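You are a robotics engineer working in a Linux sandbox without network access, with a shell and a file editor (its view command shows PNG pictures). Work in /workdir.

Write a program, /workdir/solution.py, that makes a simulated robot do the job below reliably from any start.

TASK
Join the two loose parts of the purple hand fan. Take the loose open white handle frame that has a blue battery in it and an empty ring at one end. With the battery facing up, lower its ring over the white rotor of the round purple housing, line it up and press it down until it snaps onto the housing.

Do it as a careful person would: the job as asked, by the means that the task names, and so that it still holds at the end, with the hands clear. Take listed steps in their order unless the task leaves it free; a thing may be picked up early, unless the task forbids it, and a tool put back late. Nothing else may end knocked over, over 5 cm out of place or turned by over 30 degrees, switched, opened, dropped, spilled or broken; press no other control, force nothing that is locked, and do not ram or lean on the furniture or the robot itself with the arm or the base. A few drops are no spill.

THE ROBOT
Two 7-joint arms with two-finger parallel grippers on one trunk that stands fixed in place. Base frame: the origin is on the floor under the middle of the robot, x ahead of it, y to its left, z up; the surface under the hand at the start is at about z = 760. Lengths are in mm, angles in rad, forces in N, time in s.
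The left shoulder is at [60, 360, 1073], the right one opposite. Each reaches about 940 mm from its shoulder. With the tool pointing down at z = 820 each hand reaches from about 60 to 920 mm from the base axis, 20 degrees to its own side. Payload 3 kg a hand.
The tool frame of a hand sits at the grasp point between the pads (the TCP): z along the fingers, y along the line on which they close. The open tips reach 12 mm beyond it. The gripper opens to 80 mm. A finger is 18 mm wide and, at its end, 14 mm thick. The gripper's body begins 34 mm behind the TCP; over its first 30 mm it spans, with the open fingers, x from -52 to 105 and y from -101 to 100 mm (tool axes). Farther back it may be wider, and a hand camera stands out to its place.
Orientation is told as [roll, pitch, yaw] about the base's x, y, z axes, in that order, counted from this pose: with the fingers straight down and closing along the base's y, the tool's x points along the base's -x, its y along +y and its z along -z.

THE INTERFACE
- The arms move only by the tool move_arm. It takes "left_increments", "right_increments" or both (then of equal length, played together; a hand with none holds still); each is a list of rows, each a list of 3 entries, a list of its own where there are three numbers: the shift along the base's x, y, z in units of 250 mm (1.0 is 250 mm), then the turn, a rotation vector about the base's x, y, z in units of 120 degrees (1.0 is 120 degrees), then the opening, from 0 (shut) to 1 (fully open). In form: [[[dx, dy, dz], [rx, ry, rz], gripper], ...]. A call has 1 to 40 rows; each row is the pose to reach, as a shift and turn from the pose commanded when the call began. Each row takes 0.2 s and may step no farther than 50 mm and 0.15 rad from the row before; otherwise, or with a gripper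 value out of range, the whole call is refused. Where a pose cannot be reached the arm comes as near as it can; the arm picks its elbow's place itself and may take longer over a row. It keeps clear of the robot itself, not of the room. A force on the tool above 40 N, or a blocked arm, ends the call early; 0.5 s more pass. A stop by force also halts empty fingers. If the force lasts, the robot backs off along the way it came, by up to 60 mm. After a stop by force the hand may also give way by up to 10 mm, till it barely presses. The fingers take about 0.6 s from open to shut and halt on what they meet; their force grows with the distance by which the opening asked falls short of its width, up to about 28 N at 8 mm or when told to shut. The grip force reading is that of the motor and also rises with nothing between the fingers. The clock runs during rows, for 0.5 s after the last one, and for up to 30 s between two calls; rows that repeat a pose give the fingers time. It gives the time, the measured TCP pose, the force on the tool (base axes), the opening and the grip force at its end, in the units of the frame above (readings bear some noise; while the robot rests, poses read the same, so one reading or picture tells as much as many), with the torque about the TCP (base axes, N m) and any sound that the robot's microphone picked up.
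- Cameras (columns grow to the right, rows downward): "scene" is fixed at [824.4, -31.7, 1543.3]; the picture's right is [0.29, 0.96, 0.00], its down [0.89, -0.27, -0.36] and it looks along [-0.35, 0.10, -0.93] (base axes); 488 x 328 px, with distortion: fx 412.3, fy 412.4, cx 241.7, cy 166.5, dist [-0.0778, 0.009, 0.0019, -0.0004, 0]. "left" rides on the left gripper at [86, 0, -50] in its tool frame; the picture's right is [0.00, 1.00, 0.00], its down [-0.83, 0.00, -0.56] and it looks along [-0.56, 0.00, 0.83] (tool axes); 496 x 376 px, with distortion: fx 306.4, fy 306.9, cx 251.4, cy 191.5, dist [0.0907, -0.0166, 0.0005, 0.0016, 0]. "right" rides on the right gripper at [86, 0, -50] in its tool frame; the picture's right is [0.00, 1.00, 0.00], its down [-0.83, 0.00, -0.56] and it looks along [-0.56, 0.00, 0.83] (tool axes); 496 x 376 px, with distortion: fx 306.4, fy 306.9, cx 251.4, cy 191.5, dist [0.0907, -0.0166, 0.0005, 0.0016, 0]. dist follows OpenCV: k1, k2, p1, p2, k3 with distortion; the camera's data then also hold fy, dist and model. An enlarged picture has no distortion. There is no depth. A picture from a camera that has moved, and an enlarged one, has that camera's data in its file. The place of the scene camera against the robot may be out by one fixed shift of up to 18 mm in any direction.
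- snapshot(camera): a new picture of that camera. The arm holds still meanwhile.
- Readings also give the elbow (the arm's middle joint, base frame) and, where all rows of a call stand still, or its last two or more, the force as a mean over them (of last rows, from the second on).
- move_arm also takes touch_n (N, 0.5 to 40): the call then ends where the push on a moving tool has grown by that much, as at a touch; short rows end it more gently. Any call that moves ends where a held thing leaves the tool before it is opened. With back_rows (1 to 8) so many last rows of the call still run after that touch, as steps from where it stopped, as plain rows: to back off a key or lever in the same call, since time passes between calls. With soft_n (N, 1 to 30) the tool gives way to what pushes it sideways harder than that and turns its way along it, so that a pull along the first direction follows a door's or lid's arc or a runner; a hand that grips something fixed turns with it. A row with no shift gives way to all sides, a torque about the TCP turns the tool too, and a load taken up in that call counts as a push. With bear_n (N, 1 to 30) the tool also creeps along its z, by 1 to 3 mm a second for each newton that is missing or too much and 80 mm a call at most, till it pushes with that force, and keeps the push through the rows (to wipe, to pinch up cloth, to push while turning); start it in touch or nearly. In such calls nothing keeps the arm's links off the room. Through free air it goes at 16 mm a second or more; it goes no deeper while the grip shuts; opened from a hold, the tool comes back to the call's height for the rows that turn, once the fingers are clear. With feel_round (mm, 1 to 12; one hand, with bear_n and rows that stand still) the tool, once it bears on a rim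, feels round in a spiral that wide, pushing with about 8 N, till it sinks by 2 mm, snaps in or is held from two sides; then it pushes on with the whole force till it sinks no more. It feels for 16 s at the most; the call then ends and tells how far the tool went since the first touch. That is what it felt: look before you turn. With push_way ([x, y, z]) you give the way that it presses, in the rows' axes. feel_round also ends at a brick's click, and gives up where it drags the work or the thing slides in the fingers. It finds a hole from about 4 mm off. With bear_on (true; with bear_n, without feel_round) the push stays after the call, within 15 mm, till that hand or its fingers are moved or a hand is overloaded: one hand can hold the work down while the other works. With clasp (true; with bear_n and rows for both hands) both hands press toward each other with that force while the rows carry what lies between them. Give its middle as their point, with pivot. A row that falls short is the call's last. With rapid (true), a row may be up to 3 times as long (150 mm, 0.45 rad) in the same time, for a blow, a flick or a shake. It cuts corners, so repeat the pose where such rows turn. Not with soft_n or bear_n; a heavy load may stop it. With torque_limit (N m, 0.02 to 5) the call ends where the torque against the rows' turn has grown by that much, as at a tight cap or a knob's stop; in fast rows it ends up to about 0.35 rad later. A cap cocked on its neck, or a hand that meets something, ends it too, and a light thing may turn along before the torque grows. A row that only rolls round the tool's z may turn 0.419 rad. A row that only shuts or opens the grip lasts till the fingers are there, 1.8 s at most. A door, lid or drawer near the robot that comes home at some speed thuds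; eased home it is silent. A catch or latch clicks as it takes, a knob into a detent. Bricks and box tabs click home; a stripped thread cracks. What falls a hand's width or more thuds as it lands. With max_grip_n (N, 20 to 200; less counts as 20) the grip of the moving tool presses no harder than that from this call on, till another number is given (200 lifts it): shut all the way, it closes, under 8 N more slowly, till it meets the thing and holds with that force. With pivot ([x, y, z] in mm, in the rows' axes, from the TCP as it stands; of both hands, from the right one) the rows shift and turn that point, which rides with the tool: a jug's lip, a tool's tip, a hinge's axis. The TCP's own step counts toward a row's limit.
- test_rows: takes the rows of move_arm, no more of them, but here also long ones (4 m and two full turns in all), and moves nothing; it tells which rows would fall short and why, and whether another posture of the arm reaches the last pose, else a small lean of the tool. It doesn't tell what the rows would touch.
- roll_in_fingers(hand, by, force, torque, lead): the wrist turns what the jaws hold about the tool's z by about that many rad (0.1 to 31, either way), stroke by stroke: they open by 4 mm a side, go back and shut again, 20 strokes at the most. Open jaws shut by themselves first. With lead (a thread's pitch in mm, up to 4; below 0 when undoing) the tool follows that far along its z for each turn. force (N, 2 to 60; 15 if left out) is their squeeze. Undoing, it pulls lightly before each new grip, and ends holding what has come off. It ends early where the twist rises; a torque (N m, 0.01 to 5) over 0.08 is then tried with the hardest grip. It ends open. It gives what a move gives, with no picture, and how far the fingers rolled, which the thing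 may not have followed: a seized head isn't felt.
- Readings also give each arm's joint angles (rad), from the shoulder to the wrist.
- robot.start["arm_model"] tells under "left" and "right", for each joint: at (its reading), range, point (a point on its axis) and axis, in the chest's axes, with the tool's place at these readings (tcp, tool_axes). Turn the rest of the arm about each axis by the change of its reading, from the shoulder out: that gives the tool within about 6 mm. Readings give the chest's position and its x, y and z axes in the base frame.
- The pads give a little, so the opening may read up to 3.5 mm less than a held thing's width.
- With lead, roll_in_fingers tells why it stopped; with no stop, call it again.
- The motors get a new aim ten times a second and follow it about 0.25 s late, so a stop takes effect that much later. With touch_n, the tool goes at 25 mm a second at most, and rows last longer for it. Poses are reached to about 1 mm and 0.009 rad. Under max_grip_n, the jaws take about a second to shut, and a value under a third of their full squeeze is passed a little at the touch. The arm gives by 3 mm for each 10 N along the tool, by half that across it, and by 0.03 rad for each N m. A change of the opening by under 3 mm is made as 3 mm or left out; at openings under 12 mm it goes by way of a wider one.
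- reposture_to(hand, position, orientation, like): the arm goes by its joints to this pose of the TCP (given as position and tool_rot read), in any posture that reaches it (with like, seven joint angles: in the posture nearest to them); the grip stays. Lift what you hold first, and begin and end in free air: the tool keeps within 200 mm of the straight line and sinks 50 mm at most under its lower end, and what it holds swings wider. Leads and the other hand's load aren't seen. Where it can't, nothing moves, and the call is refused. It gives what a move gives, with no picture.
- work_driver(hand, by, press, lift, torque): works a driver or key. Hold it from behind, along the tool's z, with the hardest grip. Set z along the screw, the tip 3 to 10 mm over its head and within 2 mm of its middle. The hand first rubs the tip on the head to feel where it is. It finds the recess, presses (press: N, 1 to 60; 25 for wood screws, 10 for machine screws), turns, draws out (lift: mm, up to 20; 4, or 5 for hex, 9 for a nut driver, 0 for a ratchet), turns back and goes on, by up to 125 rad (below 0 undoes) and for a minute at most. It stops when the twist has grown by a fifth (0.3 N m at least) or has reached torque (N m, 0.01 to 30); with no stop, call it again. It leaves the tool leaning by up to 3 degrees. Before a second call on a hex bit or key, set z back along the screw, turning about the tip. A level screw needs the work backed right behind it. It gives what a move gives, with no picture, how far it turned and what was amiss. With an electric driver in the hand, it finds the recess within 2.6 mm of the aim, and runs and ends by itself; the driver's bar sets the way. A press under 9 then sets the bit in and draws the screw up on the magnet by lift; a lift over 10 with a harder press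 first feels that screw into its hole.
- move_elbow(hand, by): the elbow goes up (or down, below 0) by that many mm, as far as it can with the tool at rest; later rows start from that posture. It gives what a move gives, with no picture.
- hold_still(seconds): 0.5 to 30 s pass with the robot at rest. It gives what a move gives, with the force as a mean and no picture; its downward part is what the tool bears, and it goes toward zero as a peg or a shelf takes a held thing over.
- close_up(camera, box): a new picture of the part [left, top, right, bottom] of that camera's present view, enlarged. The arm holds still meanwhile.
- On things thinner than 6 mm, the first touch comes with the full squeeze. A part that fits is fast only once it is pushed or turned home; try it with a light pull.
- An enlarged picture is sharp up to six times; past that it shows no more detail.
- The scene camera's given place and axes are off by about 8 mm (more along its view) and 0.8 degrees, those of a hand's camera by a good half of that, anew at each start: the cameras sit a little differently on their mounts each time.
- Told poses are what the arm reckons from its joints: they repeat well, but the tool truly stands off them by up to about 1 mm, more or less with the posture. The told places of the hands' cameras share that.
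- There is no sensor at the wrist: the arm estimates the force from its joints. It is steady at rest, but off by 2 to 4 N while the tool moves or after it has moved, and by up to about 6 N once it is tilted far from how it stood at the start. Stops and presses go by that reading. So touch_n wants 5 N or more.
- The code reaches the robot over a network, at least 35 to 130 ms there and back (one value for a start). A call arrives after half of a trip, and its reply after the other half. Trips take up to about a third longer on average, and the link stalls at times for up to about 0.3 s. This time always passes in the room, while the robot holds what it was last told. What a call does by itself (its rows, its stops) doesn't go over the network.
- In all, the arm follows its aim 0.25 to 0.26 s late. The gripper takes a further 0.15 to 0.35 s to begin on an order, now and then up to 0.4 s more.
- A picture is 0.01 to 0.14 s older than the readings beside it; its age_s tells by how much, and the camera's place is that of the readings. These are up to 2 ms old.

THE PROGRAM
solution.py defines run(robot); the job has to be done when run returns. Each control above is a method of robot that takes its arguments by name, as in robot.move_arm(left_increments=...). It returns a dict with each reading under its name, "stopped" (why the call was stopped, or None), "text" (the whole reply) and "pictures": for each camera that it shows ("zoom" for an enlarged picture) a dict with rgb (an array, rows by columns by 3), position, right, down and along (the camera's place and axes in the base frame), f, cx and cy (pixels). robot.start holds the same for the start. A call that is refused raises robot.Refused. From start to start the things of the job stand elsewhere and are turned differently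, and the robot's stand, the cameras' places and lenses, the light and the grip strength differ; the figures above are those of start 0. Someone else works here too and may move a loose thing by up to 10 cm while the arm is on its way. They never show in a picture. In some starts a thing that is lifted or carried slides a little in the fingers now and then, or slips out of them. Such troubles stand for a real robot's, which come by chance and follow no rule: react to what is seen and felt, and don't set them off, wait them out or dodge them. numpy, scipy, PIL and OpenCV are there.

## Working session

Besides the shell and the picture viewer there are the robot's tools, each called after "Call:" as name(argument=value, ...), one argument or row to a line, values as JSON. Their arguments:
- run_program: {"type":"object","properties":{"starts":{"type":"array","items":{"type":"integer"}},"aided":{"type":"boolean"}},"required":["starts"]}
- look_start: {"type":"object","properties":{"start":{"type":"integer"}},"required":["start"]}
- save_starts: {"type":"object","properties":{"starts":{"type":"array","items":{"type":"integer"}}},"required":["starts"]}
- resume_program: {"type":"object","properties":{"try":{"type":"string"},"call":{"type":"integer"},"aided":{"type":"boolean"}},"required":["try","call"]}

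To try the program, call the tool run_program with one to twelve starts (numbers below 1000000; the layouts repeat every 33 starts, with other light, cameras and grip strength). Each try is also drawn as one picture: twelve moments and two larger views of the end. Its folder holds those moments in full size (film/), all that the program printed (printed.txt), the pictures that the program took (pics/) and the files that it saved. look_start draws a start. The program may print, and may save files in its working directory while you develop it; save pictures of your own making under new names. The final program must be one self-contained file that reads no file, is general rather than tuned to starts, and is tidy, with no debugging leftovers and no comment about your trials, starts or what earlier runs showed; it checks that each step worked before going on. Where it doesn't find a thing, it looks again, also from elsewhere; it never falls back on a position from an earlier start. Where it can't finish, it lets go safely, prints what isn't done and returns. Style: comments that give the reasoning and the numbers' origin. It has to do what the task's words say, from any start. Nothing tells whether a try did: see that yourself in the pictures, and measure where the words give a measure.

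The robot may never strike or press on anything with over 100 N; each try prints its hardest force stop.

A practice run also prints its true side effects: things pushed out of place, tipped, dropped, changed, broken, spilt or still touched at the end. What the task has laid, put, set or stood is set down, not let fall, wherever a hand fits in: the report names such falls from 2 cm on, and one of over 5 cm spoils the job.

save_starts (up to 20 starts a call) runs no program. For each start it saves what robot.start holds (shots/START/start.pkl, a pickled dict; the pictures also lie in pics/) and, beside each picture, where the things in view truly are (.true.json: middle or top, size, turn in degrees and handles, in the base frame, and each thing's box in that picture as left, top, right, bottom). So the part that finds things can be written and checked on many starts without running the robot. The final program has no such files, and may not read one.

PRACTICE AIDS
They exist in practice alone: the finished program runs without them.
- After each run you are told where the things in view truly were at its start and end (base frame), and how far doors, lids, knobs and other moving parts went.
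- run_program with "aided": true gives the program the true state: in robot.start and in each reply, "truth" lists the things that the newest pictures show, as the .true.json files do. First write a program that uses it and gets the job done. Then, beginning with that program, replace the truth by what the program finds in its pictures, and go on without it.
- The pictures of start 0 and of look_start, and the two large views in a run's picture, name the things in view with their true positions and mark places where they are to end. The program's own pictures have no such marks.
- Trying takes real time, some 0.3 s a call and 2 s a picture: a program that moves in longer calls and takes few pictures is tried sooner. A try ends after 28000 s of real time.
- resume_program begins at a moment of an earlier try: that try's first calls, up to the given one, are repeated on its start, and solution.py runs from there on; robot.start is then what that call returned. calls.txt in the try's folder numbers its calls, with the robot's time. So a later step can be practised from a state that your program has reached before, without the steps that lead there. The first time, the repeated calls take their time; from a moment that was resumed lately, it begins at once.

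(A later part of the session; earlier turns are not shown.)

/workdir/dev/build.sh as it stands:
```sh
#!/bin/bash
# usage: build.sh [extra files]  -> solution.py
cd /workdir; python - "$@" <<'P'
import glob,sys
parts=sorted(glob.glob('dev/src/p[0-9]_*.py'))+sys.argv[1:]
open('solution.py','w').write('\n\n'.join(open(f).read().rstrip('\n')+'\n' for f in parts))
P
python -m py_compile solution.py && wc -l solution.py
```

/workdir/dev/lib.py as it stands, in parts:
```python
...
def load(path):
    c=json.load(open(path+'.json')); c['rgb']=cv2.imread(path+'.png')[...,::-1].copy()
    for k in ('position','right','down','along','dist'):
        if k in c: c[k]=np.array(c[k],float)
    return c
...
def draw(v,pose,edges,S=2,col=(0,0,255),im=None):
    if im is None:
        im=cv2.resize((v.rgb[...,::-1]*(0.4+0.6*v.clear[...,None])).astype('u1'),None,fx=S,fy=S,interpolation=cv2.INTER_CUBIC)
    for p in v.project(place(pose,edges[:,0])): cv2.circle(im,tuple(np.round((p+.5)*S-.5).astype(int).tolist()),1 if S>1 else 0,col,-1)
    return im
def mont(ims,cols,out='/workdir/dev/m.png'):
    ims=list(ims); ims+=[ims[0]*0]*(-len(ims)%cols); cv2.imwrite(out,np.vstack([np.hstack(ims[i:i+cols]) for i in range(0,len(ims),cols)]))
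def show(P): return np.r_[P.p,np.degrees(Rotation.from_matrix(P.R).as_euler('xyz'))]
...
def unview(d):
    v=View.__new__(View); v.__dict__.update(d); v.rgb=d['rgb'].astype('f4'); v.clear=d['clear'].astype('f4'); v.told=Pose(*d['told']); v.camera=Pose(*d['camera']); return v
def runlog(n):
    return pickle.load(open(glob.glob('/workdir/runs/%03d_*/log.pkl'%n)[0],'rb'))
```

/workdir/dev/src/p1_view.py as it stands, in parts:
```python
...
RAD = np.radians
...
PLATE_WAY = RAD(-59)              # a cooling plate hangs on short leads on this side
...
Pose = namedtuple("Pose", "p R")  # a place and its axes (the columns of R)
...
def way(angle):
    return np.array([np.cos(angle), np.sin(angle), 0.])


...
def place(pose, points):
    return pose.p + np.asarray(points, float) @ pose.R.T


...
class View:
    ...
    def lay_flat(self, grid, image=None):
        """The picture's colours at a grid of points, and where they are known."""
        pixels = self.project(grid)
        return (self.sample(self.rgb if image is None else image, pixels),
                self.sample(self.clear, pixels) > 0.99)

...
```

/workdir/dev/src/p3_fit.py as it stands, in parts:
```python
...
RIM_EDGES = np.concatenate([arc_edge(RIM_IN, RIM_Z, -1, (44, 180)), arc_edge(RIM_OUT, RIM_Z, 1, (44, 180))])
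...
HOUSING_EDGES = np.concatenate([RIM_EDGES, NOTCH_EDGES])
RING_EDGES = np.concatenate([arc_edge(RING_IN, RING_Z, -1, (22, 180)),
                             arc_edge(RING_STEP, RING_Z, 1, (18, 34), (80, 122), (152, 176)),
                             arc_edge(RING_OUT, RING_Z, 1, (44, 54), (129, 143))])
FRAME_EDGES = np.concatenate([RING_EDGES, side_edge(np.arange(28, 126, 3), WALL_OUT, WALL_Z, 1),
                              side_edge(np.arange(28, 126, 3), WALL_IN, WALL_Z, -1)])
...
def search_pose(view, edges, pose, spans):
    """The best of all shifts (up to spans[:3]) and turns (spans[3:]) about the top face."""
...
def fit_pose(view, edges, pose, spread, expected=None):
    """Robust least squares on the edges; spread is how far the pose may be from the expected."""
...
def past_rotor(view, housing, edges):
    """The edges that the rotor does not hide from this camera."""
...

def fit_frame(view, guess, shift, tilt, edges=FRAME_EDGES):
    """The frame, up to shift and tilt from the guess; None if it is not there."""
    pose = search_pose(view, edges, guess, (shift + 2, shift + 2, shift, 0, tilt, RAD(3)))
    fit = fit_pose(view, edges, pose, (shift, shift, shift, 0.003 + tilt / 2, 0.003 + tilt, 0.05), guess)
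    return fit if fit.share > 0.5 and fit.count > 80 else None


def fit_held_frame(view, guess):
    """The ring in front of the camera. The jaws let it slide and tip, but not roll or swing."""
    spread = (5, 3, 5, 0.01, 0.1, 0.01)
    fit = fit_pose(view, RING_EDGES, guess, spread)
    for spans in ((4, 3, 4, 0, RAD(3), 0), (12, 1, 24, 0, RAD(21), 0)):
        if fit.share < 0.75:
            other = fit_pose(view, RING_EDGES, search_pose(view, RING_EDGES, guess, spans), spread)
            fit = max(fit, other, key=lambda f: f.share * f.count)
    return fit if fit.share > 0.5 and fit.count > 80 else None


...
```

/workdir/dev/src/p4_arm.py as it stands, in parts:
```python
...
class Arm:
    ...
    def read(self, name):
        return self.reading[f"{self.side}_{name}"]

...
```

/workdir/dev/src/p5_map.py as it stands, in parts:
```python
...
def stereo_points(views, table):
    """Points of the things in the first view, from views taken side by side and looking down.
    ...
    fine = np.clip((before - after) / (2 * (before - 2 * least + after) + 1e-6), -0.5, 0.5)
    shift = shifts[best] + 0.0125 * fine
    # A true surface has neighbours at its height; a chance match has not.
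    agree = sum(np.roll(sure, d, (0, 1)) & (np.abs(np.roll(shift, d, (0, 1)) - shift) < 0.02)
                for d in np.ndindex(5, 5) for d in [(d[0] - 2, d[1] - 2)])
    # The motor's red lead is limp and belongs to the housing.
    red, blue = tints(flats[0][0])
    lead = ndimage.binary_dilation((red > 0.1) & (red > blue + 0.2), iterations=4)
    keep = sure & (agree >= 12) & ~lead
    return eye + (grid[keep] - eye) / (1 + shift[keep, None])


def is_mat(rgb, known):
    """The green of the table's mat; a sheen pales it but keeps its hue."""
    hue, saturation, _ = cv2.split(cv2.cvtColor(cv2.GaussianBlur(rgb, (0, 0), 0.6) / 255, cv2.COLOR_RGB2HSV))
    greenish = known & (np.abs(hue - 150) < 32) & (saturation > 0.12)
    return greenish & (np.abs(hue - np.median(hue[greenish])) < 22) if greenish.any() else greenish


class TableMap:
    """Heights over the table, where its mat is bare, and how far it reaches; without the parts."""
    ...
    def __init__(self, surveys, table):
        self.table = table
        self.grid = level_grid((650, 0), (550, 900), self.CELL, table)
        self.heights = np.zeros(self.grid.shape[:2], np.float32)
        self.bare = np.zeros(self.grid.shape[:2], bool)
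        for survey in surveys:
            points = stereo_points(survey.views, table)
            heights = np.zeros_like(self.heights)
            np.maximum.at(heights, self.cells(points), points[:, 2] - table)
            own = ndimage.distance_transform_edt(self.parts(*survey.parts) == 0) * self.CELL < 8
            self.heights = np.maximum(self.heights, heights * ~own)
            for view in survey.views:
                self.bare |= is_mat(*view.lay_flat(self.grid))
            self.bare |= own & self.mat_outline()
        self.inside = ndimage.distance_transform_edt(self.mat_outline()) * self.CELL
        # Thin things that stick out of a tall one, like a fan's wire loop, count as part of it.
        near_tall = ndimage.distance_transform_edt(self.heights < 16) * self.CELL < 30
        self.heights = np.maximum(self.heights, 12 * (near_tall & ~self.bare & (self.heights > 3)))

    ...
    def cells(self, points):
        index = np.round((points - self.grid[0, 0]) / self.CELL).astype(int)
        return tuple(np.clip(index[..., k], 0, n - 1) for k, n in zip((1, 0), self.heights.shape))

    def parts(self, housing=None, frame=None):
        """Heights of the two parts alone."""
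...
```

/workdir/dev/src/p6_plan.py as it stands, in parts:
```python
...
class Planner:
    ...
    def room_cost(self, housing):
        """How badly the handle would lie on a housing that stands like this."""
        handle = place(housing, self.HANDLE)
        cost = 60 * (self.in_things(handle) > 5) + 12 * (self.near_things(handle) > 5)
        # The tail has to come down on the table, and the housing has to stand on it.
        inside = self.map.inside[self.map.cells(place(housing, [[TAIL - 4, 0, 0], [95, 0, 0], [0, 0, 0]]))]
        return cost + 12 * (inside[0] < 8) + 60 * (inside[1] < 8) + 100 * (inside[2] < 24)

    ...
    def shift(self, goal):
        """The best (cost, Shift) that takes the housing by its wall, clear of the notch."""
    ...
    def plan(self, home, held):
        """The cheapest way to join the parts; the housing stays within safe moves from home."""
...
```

```bash
cd /workdir; cat runs/018_start9/log.txt | cut -c1-230
cat >> dev/lib.py <<'E'
from collections import namedtuple
Survey = namedtuple("Survey", "middle views parts")
class FakeRobot:
    def __init__(s,n): s.start=pickle.load(open('/workdir/shots/%d/start.pkl'%n,'rb'))
def unplan(e):
    _,sv,table,h,f,home=e
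    return [Survey(m,[unview(x) for x in vs],[p and Pose(*p) for p in ps]) for m,vs,ps in sv],table,Pose(*h),f and Pose(*f),Pose(*home)
def mapim(M,sv,h,f,S=2,box=(450,1050,-600,600)):
    rgb=np.zeros(M.grid.shape,'f4')
    for s in sv:
        a,k=s.views[0].lay_flat(M.grid); rgb[k]=a[k]
    hm=cv2.applyColorMap(np.clip(M.heights*3.5,0,255).astype('u1'),cv2.COLORMAP_JET)
    hm[(M.heights<7)]=60; hm[(M.heights<7)&M.bare]=(0,110,0); hm[(M.inside==0)&(M.heights<7)]=0
    ph=M.parts(h,f)>0; hm[ph&~ndimage.binary_erosion(ph)]=255
    r0,c0=M.cells(np.array([box[0],box[2],0.])); r1,c1=M.cells(np.array([box[1],box[3],0.]))
    cr=lambda a: cv2.resize(np.ascontiguousarray(a[r0:r1,c0:c1].transpose(1,0,2)),None,fx=S,fy=S,interpolation=cv2.INTER_NEAREST)
    return np.vstack([cr(rgb[...,::-1].astype('u1')),cr(hm)])
E
cat > dev/t_map.py <<'E'
exec(open('dev/lib.py').read())
import time
n=int(sys.argv[1]); k=int(sys.argv[2]) if len(sys.argv)>2 else 0
e=[e for e in runlog(n) if e[0]=='plan'][k]
sv,table,h,f,home=unplan(e)
t=time.time(); M=TableMap(sv,table); print('map',time.time()-t)
cv2.imwrite('dev/m.png',mapim(M,sv,h,f))
E
python dev/t_map.py 18
```

```text
look_round t None cpu 0
survey t None cpu 1
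     move l 10 [ 576.76  548.02 1030.  ] [20.  0.] err [-0.06  0.38 -0.2 ] F [0.3, -0.6, -0.9] gap 80.0 q3 -0.216 q7 -0.019    motor[752.0, -226.0, 773.0]/-175.0/0
     move r 18 [ 778.   -257.11 1070.38] [-90.    34.14] err [-0.4  -0.59  0.62] F [2.6, 1.0, -0.7] gap 80.0 q3 0.141 q7 1.417    motor[752.0, -226.0, 773.0]/-175.0/0
     move r 3 [ 742.03 -305.13 1070.38] [-90.    34.14] err [-0.13 -0.27  0.22] F [2.1, 3.6, 0.6] gap 80.0 q3 0.122 q7 1.318    motor[752.0, -226.0, 773.0]/-175.0/0
     move r 3 [ 729.98 -221.14 1070.38] [-90.    34.14] err [0.42 0.04 0.02] F [1.0, 1.5, -1.4] gap 80.0 q3 0.162 q7 1.407    motor[752.0, -226.0, 773.0]/-175.0/0 handl[757.0, -22.0, 771.0]/-135.0/0
inspect_housing t 10.8 cpu 2
     move r 8 [ 748.   -273.11  861.36] [-90.    34.14] err [ 0.3  -0.19  0.14] F [-0.6, 1.0, -0.6] gap 80.0 q3 0.148 q7 1.145    motor[752.0, -226.0, 773.0]/-175.0/0 handl[757.0, -22.0, 771.0]/-135.0/0
   fit_housing guess [ 748. -230.  760.    0.    0.    0.] -> (array([ 748.22, -229.52,  761.81,    0.  ,    0.  ,   94.29]), 1.0, 196)
     move r 18 [ 756.23 -232.2   872.4 ] [-15.  10.] err [ 0.07 -0.3  -0.  ] F [0.0, 1.5, -0.4] gap 80.0 q3 0.115 q7 0.435    motor[752.0, -226.0, 773.0]/-175.0/0 handl[757.0, -22.0, 771.0]/-135.0/0
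   fit_housing guess [ 748.22 -229.52  761.81    0.      0.     94.29] -> (array([ 752.9 , -230.51,  762.68,    0.  ,    0.  ,   94.04]), 0.97, 110)
   learn [ 751.53 -226.78  760.94    0.      0.     94.18] L [0. 0. 0. 0. 0. 0.] R [ 3.02 -2.55  0.73  0.07  0.08  0.  ] table 760.94
survey t 18.2 cpu 3
     move r 19 [ 772.87  -56.91 1071.32] [-105.     34.14] err [ 0.23 -0.49  0.28] F [0.9, 1.1, -0.6] gap 80.0 q3 0.073 q7 1.859    motor[752.0, -226.0, 773.0]/-175.0/0 handl[757.0, -22.0, 771.0]/-135.0/0
     move r 3 [ 750.44 -112.56 1071.32] [-105.     34.14] err [-0.24 -0.04 -0.12] F [0.7, 2.1, -0.3] gap 80.0 q3 0.07 q7 1.749    motor[752.0, -226.0, 773.0]/-175.0/0 handl[757.0, -22.0, 771.0]/-135.0/0
     move r 3 [ 717.23  -34.48 1071.32] [-105.     34.14] err [-0.23  0.38 -0.22] F [-0.4, 1.0, -0.3] gap 80.0 q3 0.099 q7 1.859    motor[752.0, -226.0, 773.0]/-175.0/0 handl[757.0, -22.0, 771.0]/-135.0/0
survey t 26.1 cpu 3
survey t 26.1 cpu 3
  PLAN None room 72
end t 26.1 cpu 8
map 4.45788311958313
```

View /workdir/dev/m.png

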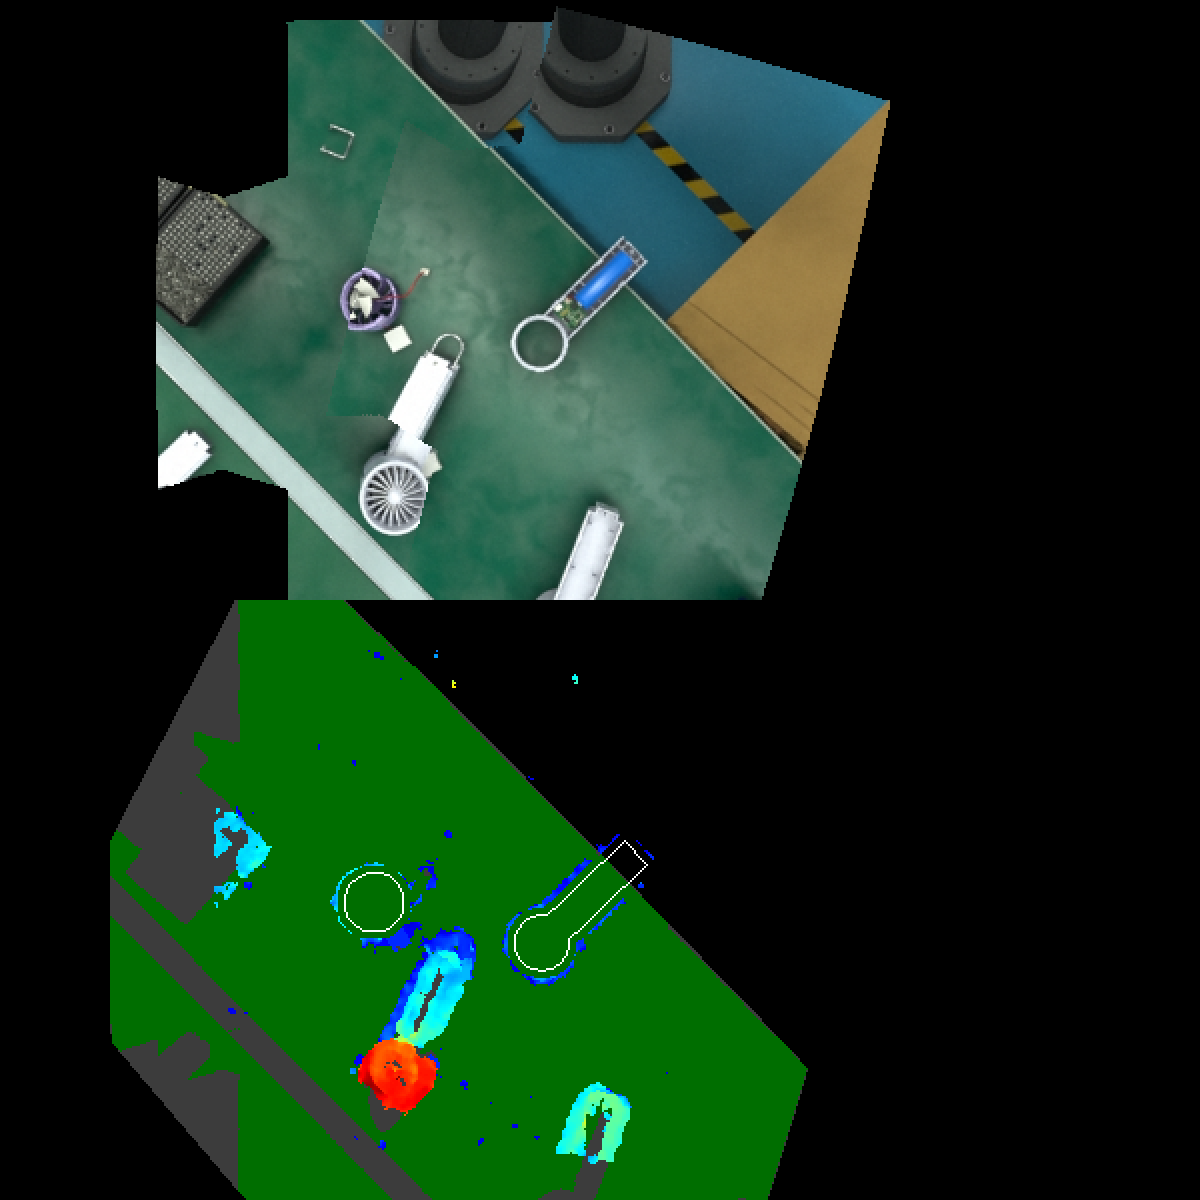

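```bash
cd /workdir; python - <<'E'
s=open('dev/src/p5_map.py').read()
s=s.replace('''    keep = sure & (agree >= 12) & ~lead
''','''    # The mat beside an outline borrows its shift, so it is left out.
    keep = sure & (agree >= 12) & ~lead & ~is_mat(*flats[0])
''')
open('dev/src/p5_map.py','w').write(s)
E
cat > dev/t_map.py <<'E'
exec(open('dev/lib.py').read())
import time
n=int(sys.argv[1]); k=int(sys.argv[2]) if len(sys.argv)>2 else 0
e=[e for e in runlog(n) if e[0]=='plan'][k]
sv,table,h,f,home=unplan(e)
t=time.time(); M=TableMap(sv,table); print('map',time.time()-t)
c=(h.p+f.p)/2 if f else h.p
cv2.imwrite('dev/m.png',np.hstack(np.split(mapim(M,sv,h,f,3,(c[0]-200,c[0]+200,c[1]-220,c[1]+220)),2)))
r=FakeRobot(9); arms=[Arm(r,'left'),Arm(r,'right')]
t=time.time(); P=Planner(arms,M,h,f); p=P.plan(home,None); print(p and (p.cost,p.hold.arm.side,p.hold.lean,p.direct,p.shift and p.shift.grip), P.room_cost(h),time.time()-t)
for s in sv:
    pts=stereo_points(s.views,table)
    for nm,q in (('cooler',place(h,45*way(PLATE_WAY))),('rotor',h.p),('plug',place(h,61*way(RAD(22))))):
        z=pts[np.linalg.norm((pts-q)[:,:2],axis=1)<9,2]-table; print(nm,len(z) and np.percentile(z,[5,50,95]))
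E
python dev/t_map.py 18
```

```text
map 4.147008895874023
(np.float64(0.0), 'right', np.float64(0.0), np.True_, None) 0 0.09809303283691406
cooler [-1.69  2.12  4.09]
rotor [39.71 43.05 44.32]
plug [2.05 2.7  3.57]
cooler [ 4.87  7.57 10.91]
rotor 0
plug [7.13 7.9  9.28]
```

View /workdir/dev/m.png

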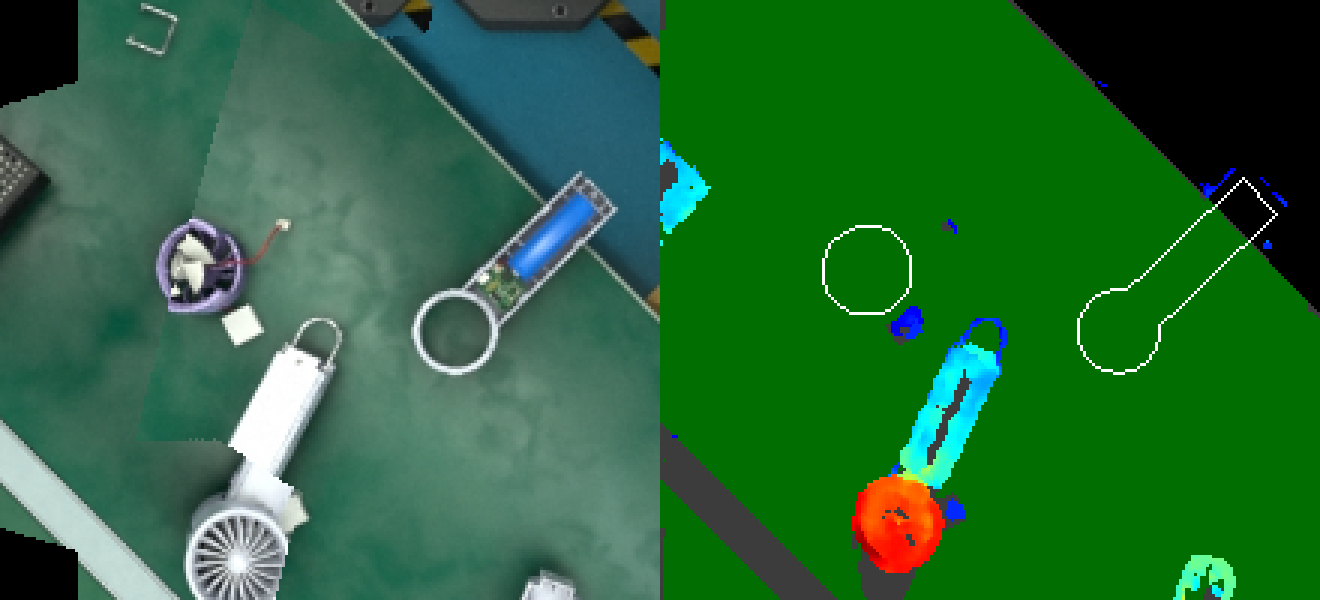

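```bash
cd /workdir; sed -i 's/== 0) \* self.CELL < 8/== 0) * self.CELL < 12/' dev/src/p5_map.py; dev/build.sh dev/x_debug.py
```

```text
1359 solution.py
```

Call:
run_program(
  starts=[9],
  aided=true,
)

```text
start 9: the program ran to its end; ended at 126 s after 87 calls; force stops 0; side effects: frame tipped; frame is still touched; picture: runs/019_start9/film.png
truly, at the start (base frame, mm): motor housing middle [752.0, -226.0, 773.0], turned -175.0 degrees; small screw middle [479.0, -450.0, 761.0], turned 16.0 degrees; screw tray middle [634.0, -443.0, 773.0], turned -129.0 degrees; battery cell middle [733.0, 3.0, 772.0], turned -135.0 degrees; small screw middle [486.0, -473.0, 761.0], turned 36.0 degrees; small screw middle [494.0, -477.0, 761.0], turned -109.0 degrees; small screw middle [490.0, -479.0, 761.0], turned -123.0 degrees; small screw middle [495.0, -487.0, 761.0], turned 71.0 degrees; small screw middle [517.0, -492.0, 761.0], turned -94.0 degrees; small screw middle [509.0, -493.0, 761.0], turned -67.0 degrees; small screw middle [488.0, -488.0, 761.0], turned 50.0 degrees; small screw middle [502.0, -494.0, 761.0], turned 142.0 degrees; small screw middle [482.0, -486.0, 761.0], turned -118.0 degrees; small screw middle [470.0, -480.0, 761.0], turned -159.0 degrees; small screw middle [491.0, -494.0, 761.0], turned -23.0 degrees; small screw middle [503.0, -499.0, 761.0], turned -6.0 degrees
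truly, at the end (base frame, mm): motor housing middle [752.0, -226.0, 773.0], turned -175.0 degrees; handle frame middle [743.0, -192.0, 1066.0], turned -165.0 degrees; battery cell middle [738.0, -173.0, 1037.0], turned -165.0 degrees; fan rotor middle [752.0, -226.0, 793.0], turned to 0.0 degrees (shut 0.0, open 360.0); motor lead middle [742.0, -187.0, 775.0]; rear shell middle [879.0, -185.0, 793.0], turned -115.0 degrees; motor plug middle [724.0, -172.0, 763.0], turned 172.0 degrees; round hanging loop middle [800.0, -147.0, 769.0], turned -115.0 degrees; cooling plate middle [790.0, -200.0, 762.0], turned 119.0 degrees; handle frame middle [879.0, -185.0, 781.0], turned -115.0 degrees; fan rotor middle [924.0, -206.0, 796.0], turned to -0.0 degrees (shut 0.0, open 360.0); square hanging loop middle [593.0, -262.0, 761.0], turned 159.0 degrees; cooling plate middle [913.0, -170.0, 762.0], turned -153.0 degrees; screw tray middle [709.0, -396.0, 773.0], turned -131.0 degrees; rear shell middle [698.0, 587.0, 663.0], turned 135.0 degrees; rear shell middle [676.0, 635.0, 663.0], turned -45.0 degrees
truly, parts that move: fan rotor turns from 0 (shut) to 360 (open) degrees: 0 at the start, 0 to 0 on the way, 0 at the end; fan rotor turns from 0 (shut) to 360 (open) degrees: -0 at the start, -0 to -0 on the way, -0 at the end; fan button slides from 0 (shut) to 1 (open) mm: -0 at the start, -0 to -0 on the way, -0 at the end
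Looking again: the housing has been moved.
Looking again: the housing has been moved.
Looking again: the housing has been moved.
Looking again: the housing has been moved.
Looking again: the ring is not where the hand should hold it.
Looking again: the ring is not where the hand should hold it.
Looking again: the ring is not where the hand should hold it.
```

```bash
cd /workdir; sed -n '/PLAN/,$p' runs/019_start9/log.txt | cut -c1-230 | head -40
cat > dev/t_fits.py <<'E'
exec(open('dev/lib.py').read())
n=int(sys.argv[1]); L=runlog(n)
idx=[int(a) for a in sys.argv[2:]]
if not idx:
    for i,e in enumerate(L): print(i,e[0],'' if e[0]=='plan' else e[4] and (show(Pose(*e[4][0])),round(float(e[4][1]),2),e[4][2]))
ims=[]
for i in idx:
    name,d,g,a,r=L[i]; v=unview(d); E={'fit_housing':HOUSING_EDGES,'fit_frame':FRAME_EDGES,'fit_held_frame':RING_EDGES}[name]
    S=2 if len(idx)<=2 else 1
    im=draw(v,Pose(*g),E,S,(255,0,0))
    if r: im=draw(v,Pose(*r[0]),E,S,(0,0,255),im)
    cv2.putText(im,str(i),(4,16),0,.5,(0,255,255)); ims.append(im)
if ims: mont(ims,min(len(ims),3))
E
python dev/t_fits.py 19
```

```text
  PLAN (0.0, 'right', 0, np.True_, None) room 0
pick_frame t 25.2 cpu 7
     move r 20 [737.1  -26.8  965.02] [26.13  0.  ] err [-0.9   0.4  -0.22] F [-0.3, 0.1, 0.7] gap 80.0 q3 0.274 q7 0.091    motor[752.0, -226.0, 773.0]/-175.0/0 handl[757.0, -22.0, 771.0]/-135.0/0
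     move r 18 [753.75 -20.37 850.95] [136.  12.] err [-0.35  0.17  0.45] F [1.9, 1.5, -0.2] gap 80.0 q3 0.405 q7 -1.58    motor[752.0, -226.0, 773.0]/-175.0/0 handl[757.0, -22.0, 771.0]/-135.0/0
   fit_frame guess [794.03 -59.27 760.95   0.     0.   136.  ] -> (array([793.96, -58.27, 761.57,   0.  ,  -0.02, 134.81]), 0.65, 312)
   learn [793.92 -58.19 761.02   0.     0.   134.81] L [0. 0. 0. 0. 0. 0.] R [ 3.18 -2.49  0.91  0.03  0.09  0.  ] table 761.02
     move r 3 [754.45 -18.46 806.02] [134.81   0.  ] err [-0.35 -0.74  0.08] F [1.7, -0.1, 0.5] gap 46.0 q3 0.482 q7 -1.695    motor[752.0, -226.0, 773.0]/-175.0/0 handl[757.0, -22.0, 771.0]/-135.0/0
     move r 6 [754.45 -18.46 776.02] [134.81   0.  ] err [-0.65 -0.14  0.28] F [-0.7, 1.5, -0.2] gap 46.0 q3 0.466 q7 -1.695    motor[752.0, -226.0, 773.0]/-175.0/0 handl[757.0, -22.0, 771.0]/-135.0/0
     move r 5 [754.45 -18.46 776.02] [134.81   0.  ] err [-0.15 -0.24 -0.02] F [0.2, 0.6, 0.9] gap 33.2 q3 0.468 q7 -1.703    motor[752.0, -226.0, 773.0]/-175.0/0 handl[757.0, -22.0, 771.0]/-135.0/0
     move r 5 [754.45 -18.46 801.02] [134.81   0.  ] err [ 0.25  0.16 -0.02] F [-0.6, -0.8, -1.4] gap 33.2 q3 0.476 q7 -1.703    motor[752.0, -226.0, 773.0]/-175.0/0 handl[758.0, -21.0, 796.0]/-135.0/0
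   fit_held_frame guess [794.32 -57.79 786.02   0.     0.   134.81] -> (array([795.05, -58.26, 786.37,   0.14,   0.07, 134.81]), 0.9, 175)
seat_ring t 45.3 cpu 7
     move r 11 [ 746.88 -170.25  830.66] [94.21 -0.07] err [-0.38 -0.15  0.14] F [0.6, -1.8, -0.1] gap 33.2 q3 0.403 q7 -1.164   ('ring-h', array([-0.32,  0.67, 55.22, -0.09,  0.07, -0.08])) motor[752.0, -226.0, 773.0]/-175.0/0 ha
line_up t 48.2 cpu 7
   fit_held_frame guess [ 751.11 -227.    816.17   -0.09    0.07   94.13] -> (array([ 751.32, -227.72,  816.11,   -0.01,    0.29,   94.13]), 0.92, 176)
   fit_housing guess [ 751.76 -226.64  760.95    0.      0.     94.21] -> None
recover t 48.2 cpu 7
     move l 2 [ 576.76  548.02 1030.  ] [20.  0.] err [-0.26  0.08  0.  ] F [-0.3, 0.0, -0.3] gap 80.0 q3 -0.215 q7 -0.01   ('ring-h', array([-1.05,  0.52, 55.15, -0.01,  0.29, -0.08])) motor[752.0, -226.0, 773.0]/-175.0/0 handl[7
     move r 5 [ 746.88 -170.25  876.02] [94.21 -0.07] err [ 0.12 -0.45 -0.02] F [0.5, -0.8, -1.4] gap 33.2 q3 0.426 q7 -1.178   ('ring-h', array([ -1.38,   0.04, 100.35,  -0.01,   0.29,  -0.08])) motor[752.0, -226.0, 773.0]/-175.0
look_round t 50.9 cpu 7
survey t 50.9 cpu 7
     move r 6 [ 740.6  -184.99 1071.4 ] [105.    34.14] err [-0.   -0.31  0.2 ] F [1.4, -0.8, 0.8] gap 33.2 q3 0.286 q7 -1.215    motor[752.0, -226.0, 773.0]/-175.0/0 handl[742.0, -192.0, 1070.0]/-165.0/34
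   fit_held_frame guess [ 755.56 -239.15 1091.61    0.     34.32  104.83] -> (array([ 755.39, -238.99, 1091.1 ,   -0.04,   34.32,  104.83]), 0.84, 178)
     move r 3 [ 710.09 -236.65 1071.4 ] [105.    34.14] err [-0.09 -0.45  0.2 ] F [0.2, -0.6, -0.1] gap 33.2 q3 0.278 q7 -1.218    motor[752.0, -226.0, 773.0]/-175.0/0 handl[712.0, -243.0, 1070.0]/-165.0/34
   fit_held_frame guess [ 724.86 -290.67 1091.38    0.02   34.6   104.94] -> (array([ 724.75, -290.47, 1091.56,    0.02,   34.57,  104.94]), 0.83, 178)
     move r 3 [ 688.94 -154.47 1071.4 ] [105.    34.14] err [-0.74  0.37  0.3 ] F [0.9, -0.9, -1.6] gap 33.2 q3 0.316 q7 -1.124    motor[752.0, -226.0, 773.0]/-175.0/0 handl[690.0, -161.0, 1070.0]/-165.0/34
   fit_held_frame guess [ 702.95 -207.47 1091.66    0.02   34.57  104.94] -> (array([ 703.49, -208.21, 1091.69,   -0.02,   34.81,  104.94]), 0.81, 176)
inspect_housing t 55.7 cpu 8
     move r 6 [ 740.6  -182.99  912.38] [105.    34.14] err [-0.1  -0.61 -0.78] F [1.5, -2.3, -1.3] gap 33.2 q3 0.271 q7 -1.031    motor[752.0, -226.0, 773.0]/-175.0/0 handl[742.0, -190.0, 910.0]/-165.0/34
   fit_housing guess [ 751.76 -224.64  761.02    0.      0.      0.  ] -> (array([ 752.4 , -225.97,  761.04,    0.  ,   -0.  ,   88.  ]), 1.0, 158)
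     move r 16 [ 741.43 -230.6   919.05] [30. 10.] err [-0.13  0.2   0.45] F [-0.2, 3.0, -0.6] gap 33.2 q3 0.244 q7 -0.209    motor[752.0, -226.0, 773.0]/-175.0/0 handl[736.0, -233.0, 915.0]/121.0/10
   fit_housing guess [ 752.4  -225.97  761.04    0.     -0.     88.  ] -> (array([ 752.24, -226.79,  760.37,   -0.  ,    0.  ,   89.58]), 0.96, 138)
   learn [ 752.01 -226.34  760.07    0.      0.     88.8 ] L [0. 0. 0. 0. 0. 0.] R [ 3.43 -2.72  1.74  0.02  0.14  0.  ] table 760.07
survey t 62.1 cpu 9
  PLAN (0.0, 'right', 0, True, None) room 0
seat_ring t 62.1 cpu 11
     move r 11 [ 752.66 -168.68  830.3 ] [88.56 -0.57] err [-0.26  0.08 -1.  ] F [-0.4, 0.7, 0.6] gap 33.2 q3 0.429 q7 -1.056   ('ring-h', array([ 0.17,  0.59, 53.52,  0.03, -0.03, -0.58])) motor[752.0, -226.0, 773.0]/-175.0/0 han
line_up t 67.8 cpu 11
   fit_held_frame guess [ 751.43 -226.16  813.59    0.03   -0.03   88.23] -> (array([ 751.06, -225.22,  813.57,    0.05,   -0.21,   88.23]), 0.93, 180)
   fit_housing guess [ 752.01 -226.34  760.07    0.      0.     88.8 ] -> None
0 fit_housing (array([ 748.28, -229.2 ,  761.72,    0.  ,    0.  ,   94.32]), 1.0, 196)
1 fit_housing (array([ 752.88, -230.5 ,  762.79,   -0.  ,   -0.  ,   94.06]), 0.97, 110)
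2 plan 
3 fit_frame (array([793.96, -58.27, 761.57,   0.  ,  -0.02, 134.81]), 0.65, 312)
4 fit_held_frame (array([795.05, -58.26, 786.37,   0.14,   0.07, 134.81]), 0.9, 175)
5 fit_held_frame (array([ 751.32, -227.72,  816.11,   -0.01,    0.29,   94.13]), 0.92, 176)
6 fit_housing None
7 fit_held_frame (array([ 755.39, -238.99, 1091.1 ,   -0.04,   34.32,  104.83]), 0.84, 178)
8 fit_held_frame (array([ 724.75, -290.47, 1091.56,    0.02,   34.57,  104.94]), 0.83, 178)
9 fit_held_frame (array([ 703.49, -208.21, 1091.69,   -0.02,   34.81,  104.94]), 0.81, 176)
10 fit_housing (array([ 752.4 , -225.97,  761.04,    0.  ,   -0.  ,   88.  ]), 1.0, 158)
11 fit_housing (array([ 752.24, -226.79,  760.37,   -0.  ,    0.  ,   89.58]), 0.96, 138)
12 plan 
13 fit_held_frame (array([ 751.06, -225.22,  813.57,    0.05,   -0.21,   88.23]), 0.93, 180)
14 fit_housing None
15 fit_held_frame (array([ 755.05, -238.9 , 1090.52,    0.2 ,   34.89,  104.94]), 0.84, 178)
16 fit_held_frame (array([ 724.41, -290.04, 1089.13,    0.17,   34.6 ,  104.94]), 0.81, 178)
17 fit_held_frame (array([ 703.76, -208.33, 1089.94,    0.09,   34.73,  104.94]), 0.79, 179)
18 fit_housing (array([ 752.06, -226.31,  759.85,    0.  ,   -0.  ,   92.  ]), 1.0, 164)
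19 fit_housing (array([ 752.31, -226.36,  759.45,    0.  ,    0.  ,   93.69]), 1.0, 134)
20 plan 
21 fit_held_frame (array([ 751.05, -226.01,  814.22,    0.04,   -0.45,   92.24]), 0.93, 180)
22 fit_housing None
23 fit_held_frame (array([ 755.02, -235.56, 1096.55,    0.41,   42.87,  105.18]), 0.79, 161)
24 fit_held_frame (array([ 724.57, -287.48, 1095.22,    0.44,   42.61,  105.19]), 0.78, 158)
25 fit_held_frame (array([ 703.29, -205.04, 1095.55,    0.42,   42.89,  105.19]), 0.78, 162)
26 fit_housing (array([ 752.13, -226.05,  760.34,    0.  ,   -0.  ,   94.53]), 1.0, 181)
27 fit_housing (array([ 752.29, -226.38,  760.19,    0.  ,   -0.  ,   93.8 ]), 1.0, 134)
28 plan 
29 fit_held_frame (array([ 752.39, -225.47,  820.58,    0.04,    6.34,   94.02]), 0.77, 134)
30 fit_housing None
31 fit_held_frame (array([ 752.47, -226.44, 1105.1 ,    0.09,   58.16,  104.86]), 0.67, 86)
32 fit_held_frame (array([ 722.44, -278.9 , 1104.92,    0.15,   58.16,  104.9 ]), 0.66, 85)
33 fit_held_frame None
34 fit_held_frame None
35 fit_held_frame None
```

```bash
cd /workdir; python dev/t_fits.py 19 3 6 10 11 30 33
```

```text
Traceback (most recent call last):
  File "/workdir/dev/t_fits.py", line 13, in <module>
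    if ims: mont(ims,min(len(ims),3))
            ~~~~^^^^^^^^^^^^^^^^^^^^^
  File "<string>", line 18, in mont
ValueError: all the input array dimensions except for the concatenation axis must match exactly, but along dimension 0, the array at index 0 has size 376 and the array at index 2 has size 375
```

View /workdir/dev/m.png

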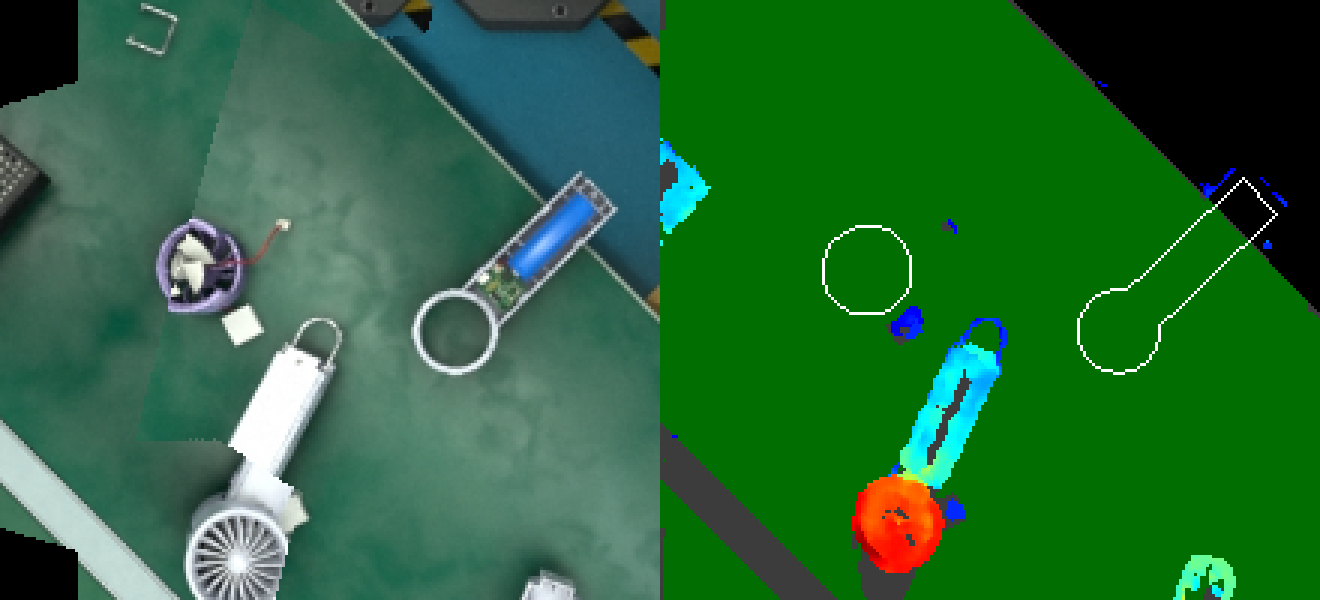

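```bash
cd /workdir; python - <<'E'
s=open('dev/lib.py').read()
s=s.replace("ims=list(ims); ims+=","ims=[cv2.resize(i,ims[0].shape[1::-1]) for i in ims]; ims+=")
open('dev/lib.py','w').write(s)
E
python dev/t_fits.py 19 3 6 10 11 30 33
```

```text
(no output)
```

View /workdir/dev/m.png

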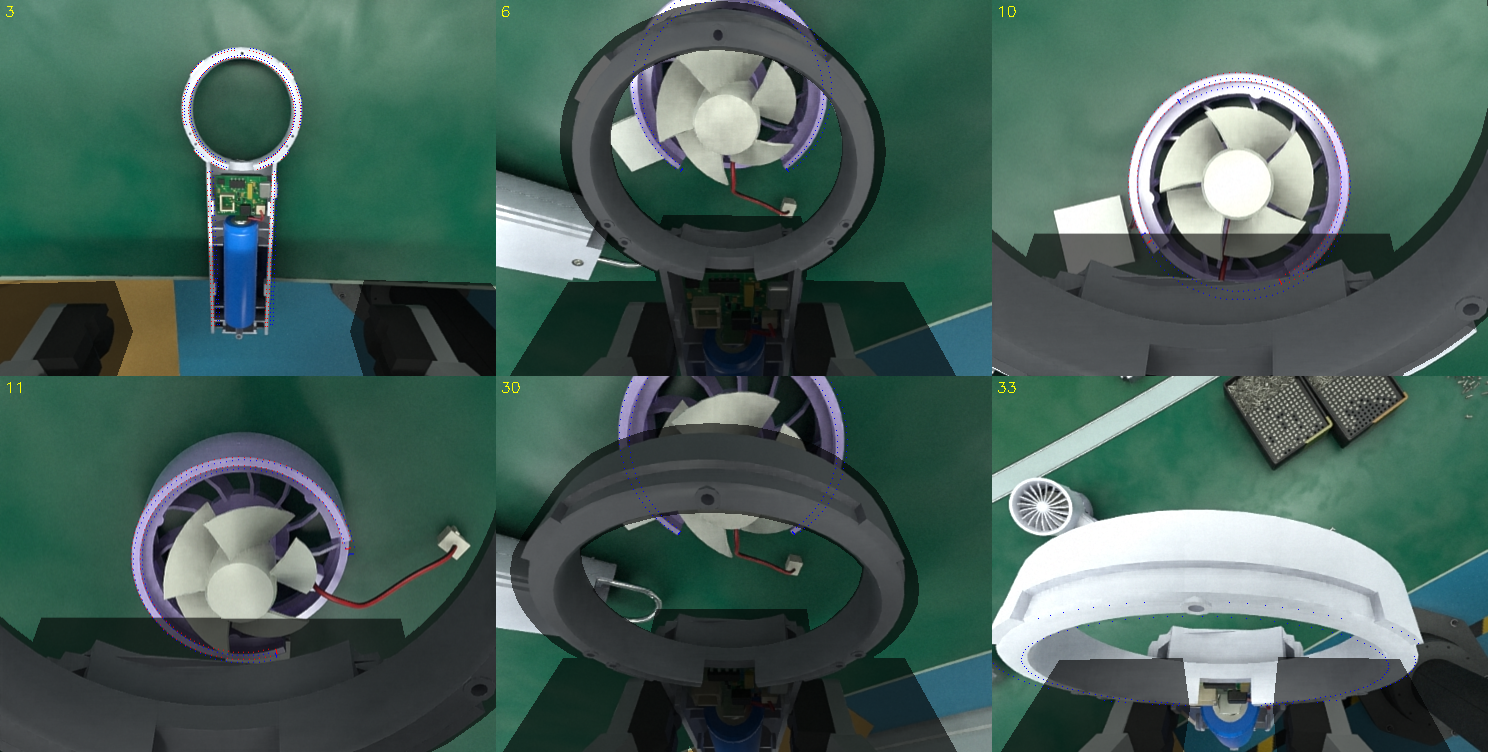

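```bash
cd /workdir; cat > dev/t1.py <<'E'
exec(open('dev/lib.py').read())
L=runlog(19)
ims=[]
for i in (6,14,22):
  name,d,g,a,r=L[i]; v=unview(d); guess=Pose(*g)
  for RR in (20.5,18.5,17):
    ROTOR_R=RR
    shift=2
    pose = search_pose(v, past_rotor(v, guess, RIM_EDGES), guess, (shift + 2, shift + 2, shift, 0, 0, 0))
    E=past_rotor(v, pose, HOUSING_EDGES)
    f = fit_pose(v, E, pose, (shift, shift, shift, 0.003, 0.003, 0.05), Pose(guess.p, pose.R))
    print(i,RR,show(guess),show(pose),show(f.pose),f[1:])
    if i==6 and RR!=18.5: ims.append(draw(v,f.pose,E,3)[:620,300:1150])
mont(ims,2)
E
python dev/t1.py
```

```text
6 20.5 [ 751.76 -226.64  760.95    0.      0.     94.21] [ 752.54 -223.57  760.95    0.      0.     94.21] [ 752.76 -227.2   760.19   -0.      0.     94.21] (np.float64(0.8235294117647058), 34)
6 18.5 [ 751.76 -226.64  760.95    0.      0.     94.21] [ 752.61 -224.57  758.95    0.      0.     94.21] [ 752.79 -227.3   760.4    -0.      0.     94.21] (np.float64(0.8181818181818182), 55)
6 17 [ 751.76 -226.64  760.95    0.      0.     94.21] [ 752.76 -226.56  760.95    0.      0.     94.21] [ 752.8  -227.17  760.51   -0.      0.     94.34] (np.float64(0.84375), 64)
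14 20.5 [ 752.01 -226.34  760.07    0.      0.     88.8 ] [ 753.09 -222.36  760.07    0.      0.     88.8 ] [ 753.09 -222.36  760.07    0.      0.     88.8 ] (0.0, 26)
14 18.5 [ 752.01 -226.34  760.07    0.      0.     88.8 ] [ 751.99 -227.34  760.07    0.      0.     88.8 ] [ 752.41 -226.48  759.53   -0.      0.     88.8 ] (np.float64(0.9333333333333333), 45)
14 17 [ 752.01 -226.34  760.07    0.      0.     88.8 ] [ 753.01 -226.36  760.07    0.      0.     88.8 ] [ 752.42 -226.42  759.73   -0.      0.     87.6 ] (np.float64(0.8548387096774194), 62)
22 20.5 [ 752.06 -226.4   759.97    0.      0.     92.84] [ 752.06 -226.4   759.97    0.      0.     92.84] [ 752.06 -226.4   759.97    0.      0.     92.84] (0.0, 19)
22 18.5 [ 752.06 -226.4   759.97    0.      0.     92.84] [ 752.06 -226.4   759.97    0.      0.     92.84] [ 752.03 -226.53  759.44   -0.      0.     92.84] (np.float64(0.8604651162790697), 43)
22 17 [ 752.06 -226.4   759.97    0.      0.     92.84] [ 752.06 -226.4   759.97    0.      0.     92.84] [ 752.02 -226.51  759.55   -0.01    0.     94.15] (np.float64(0.7580645161290323), 62)
```

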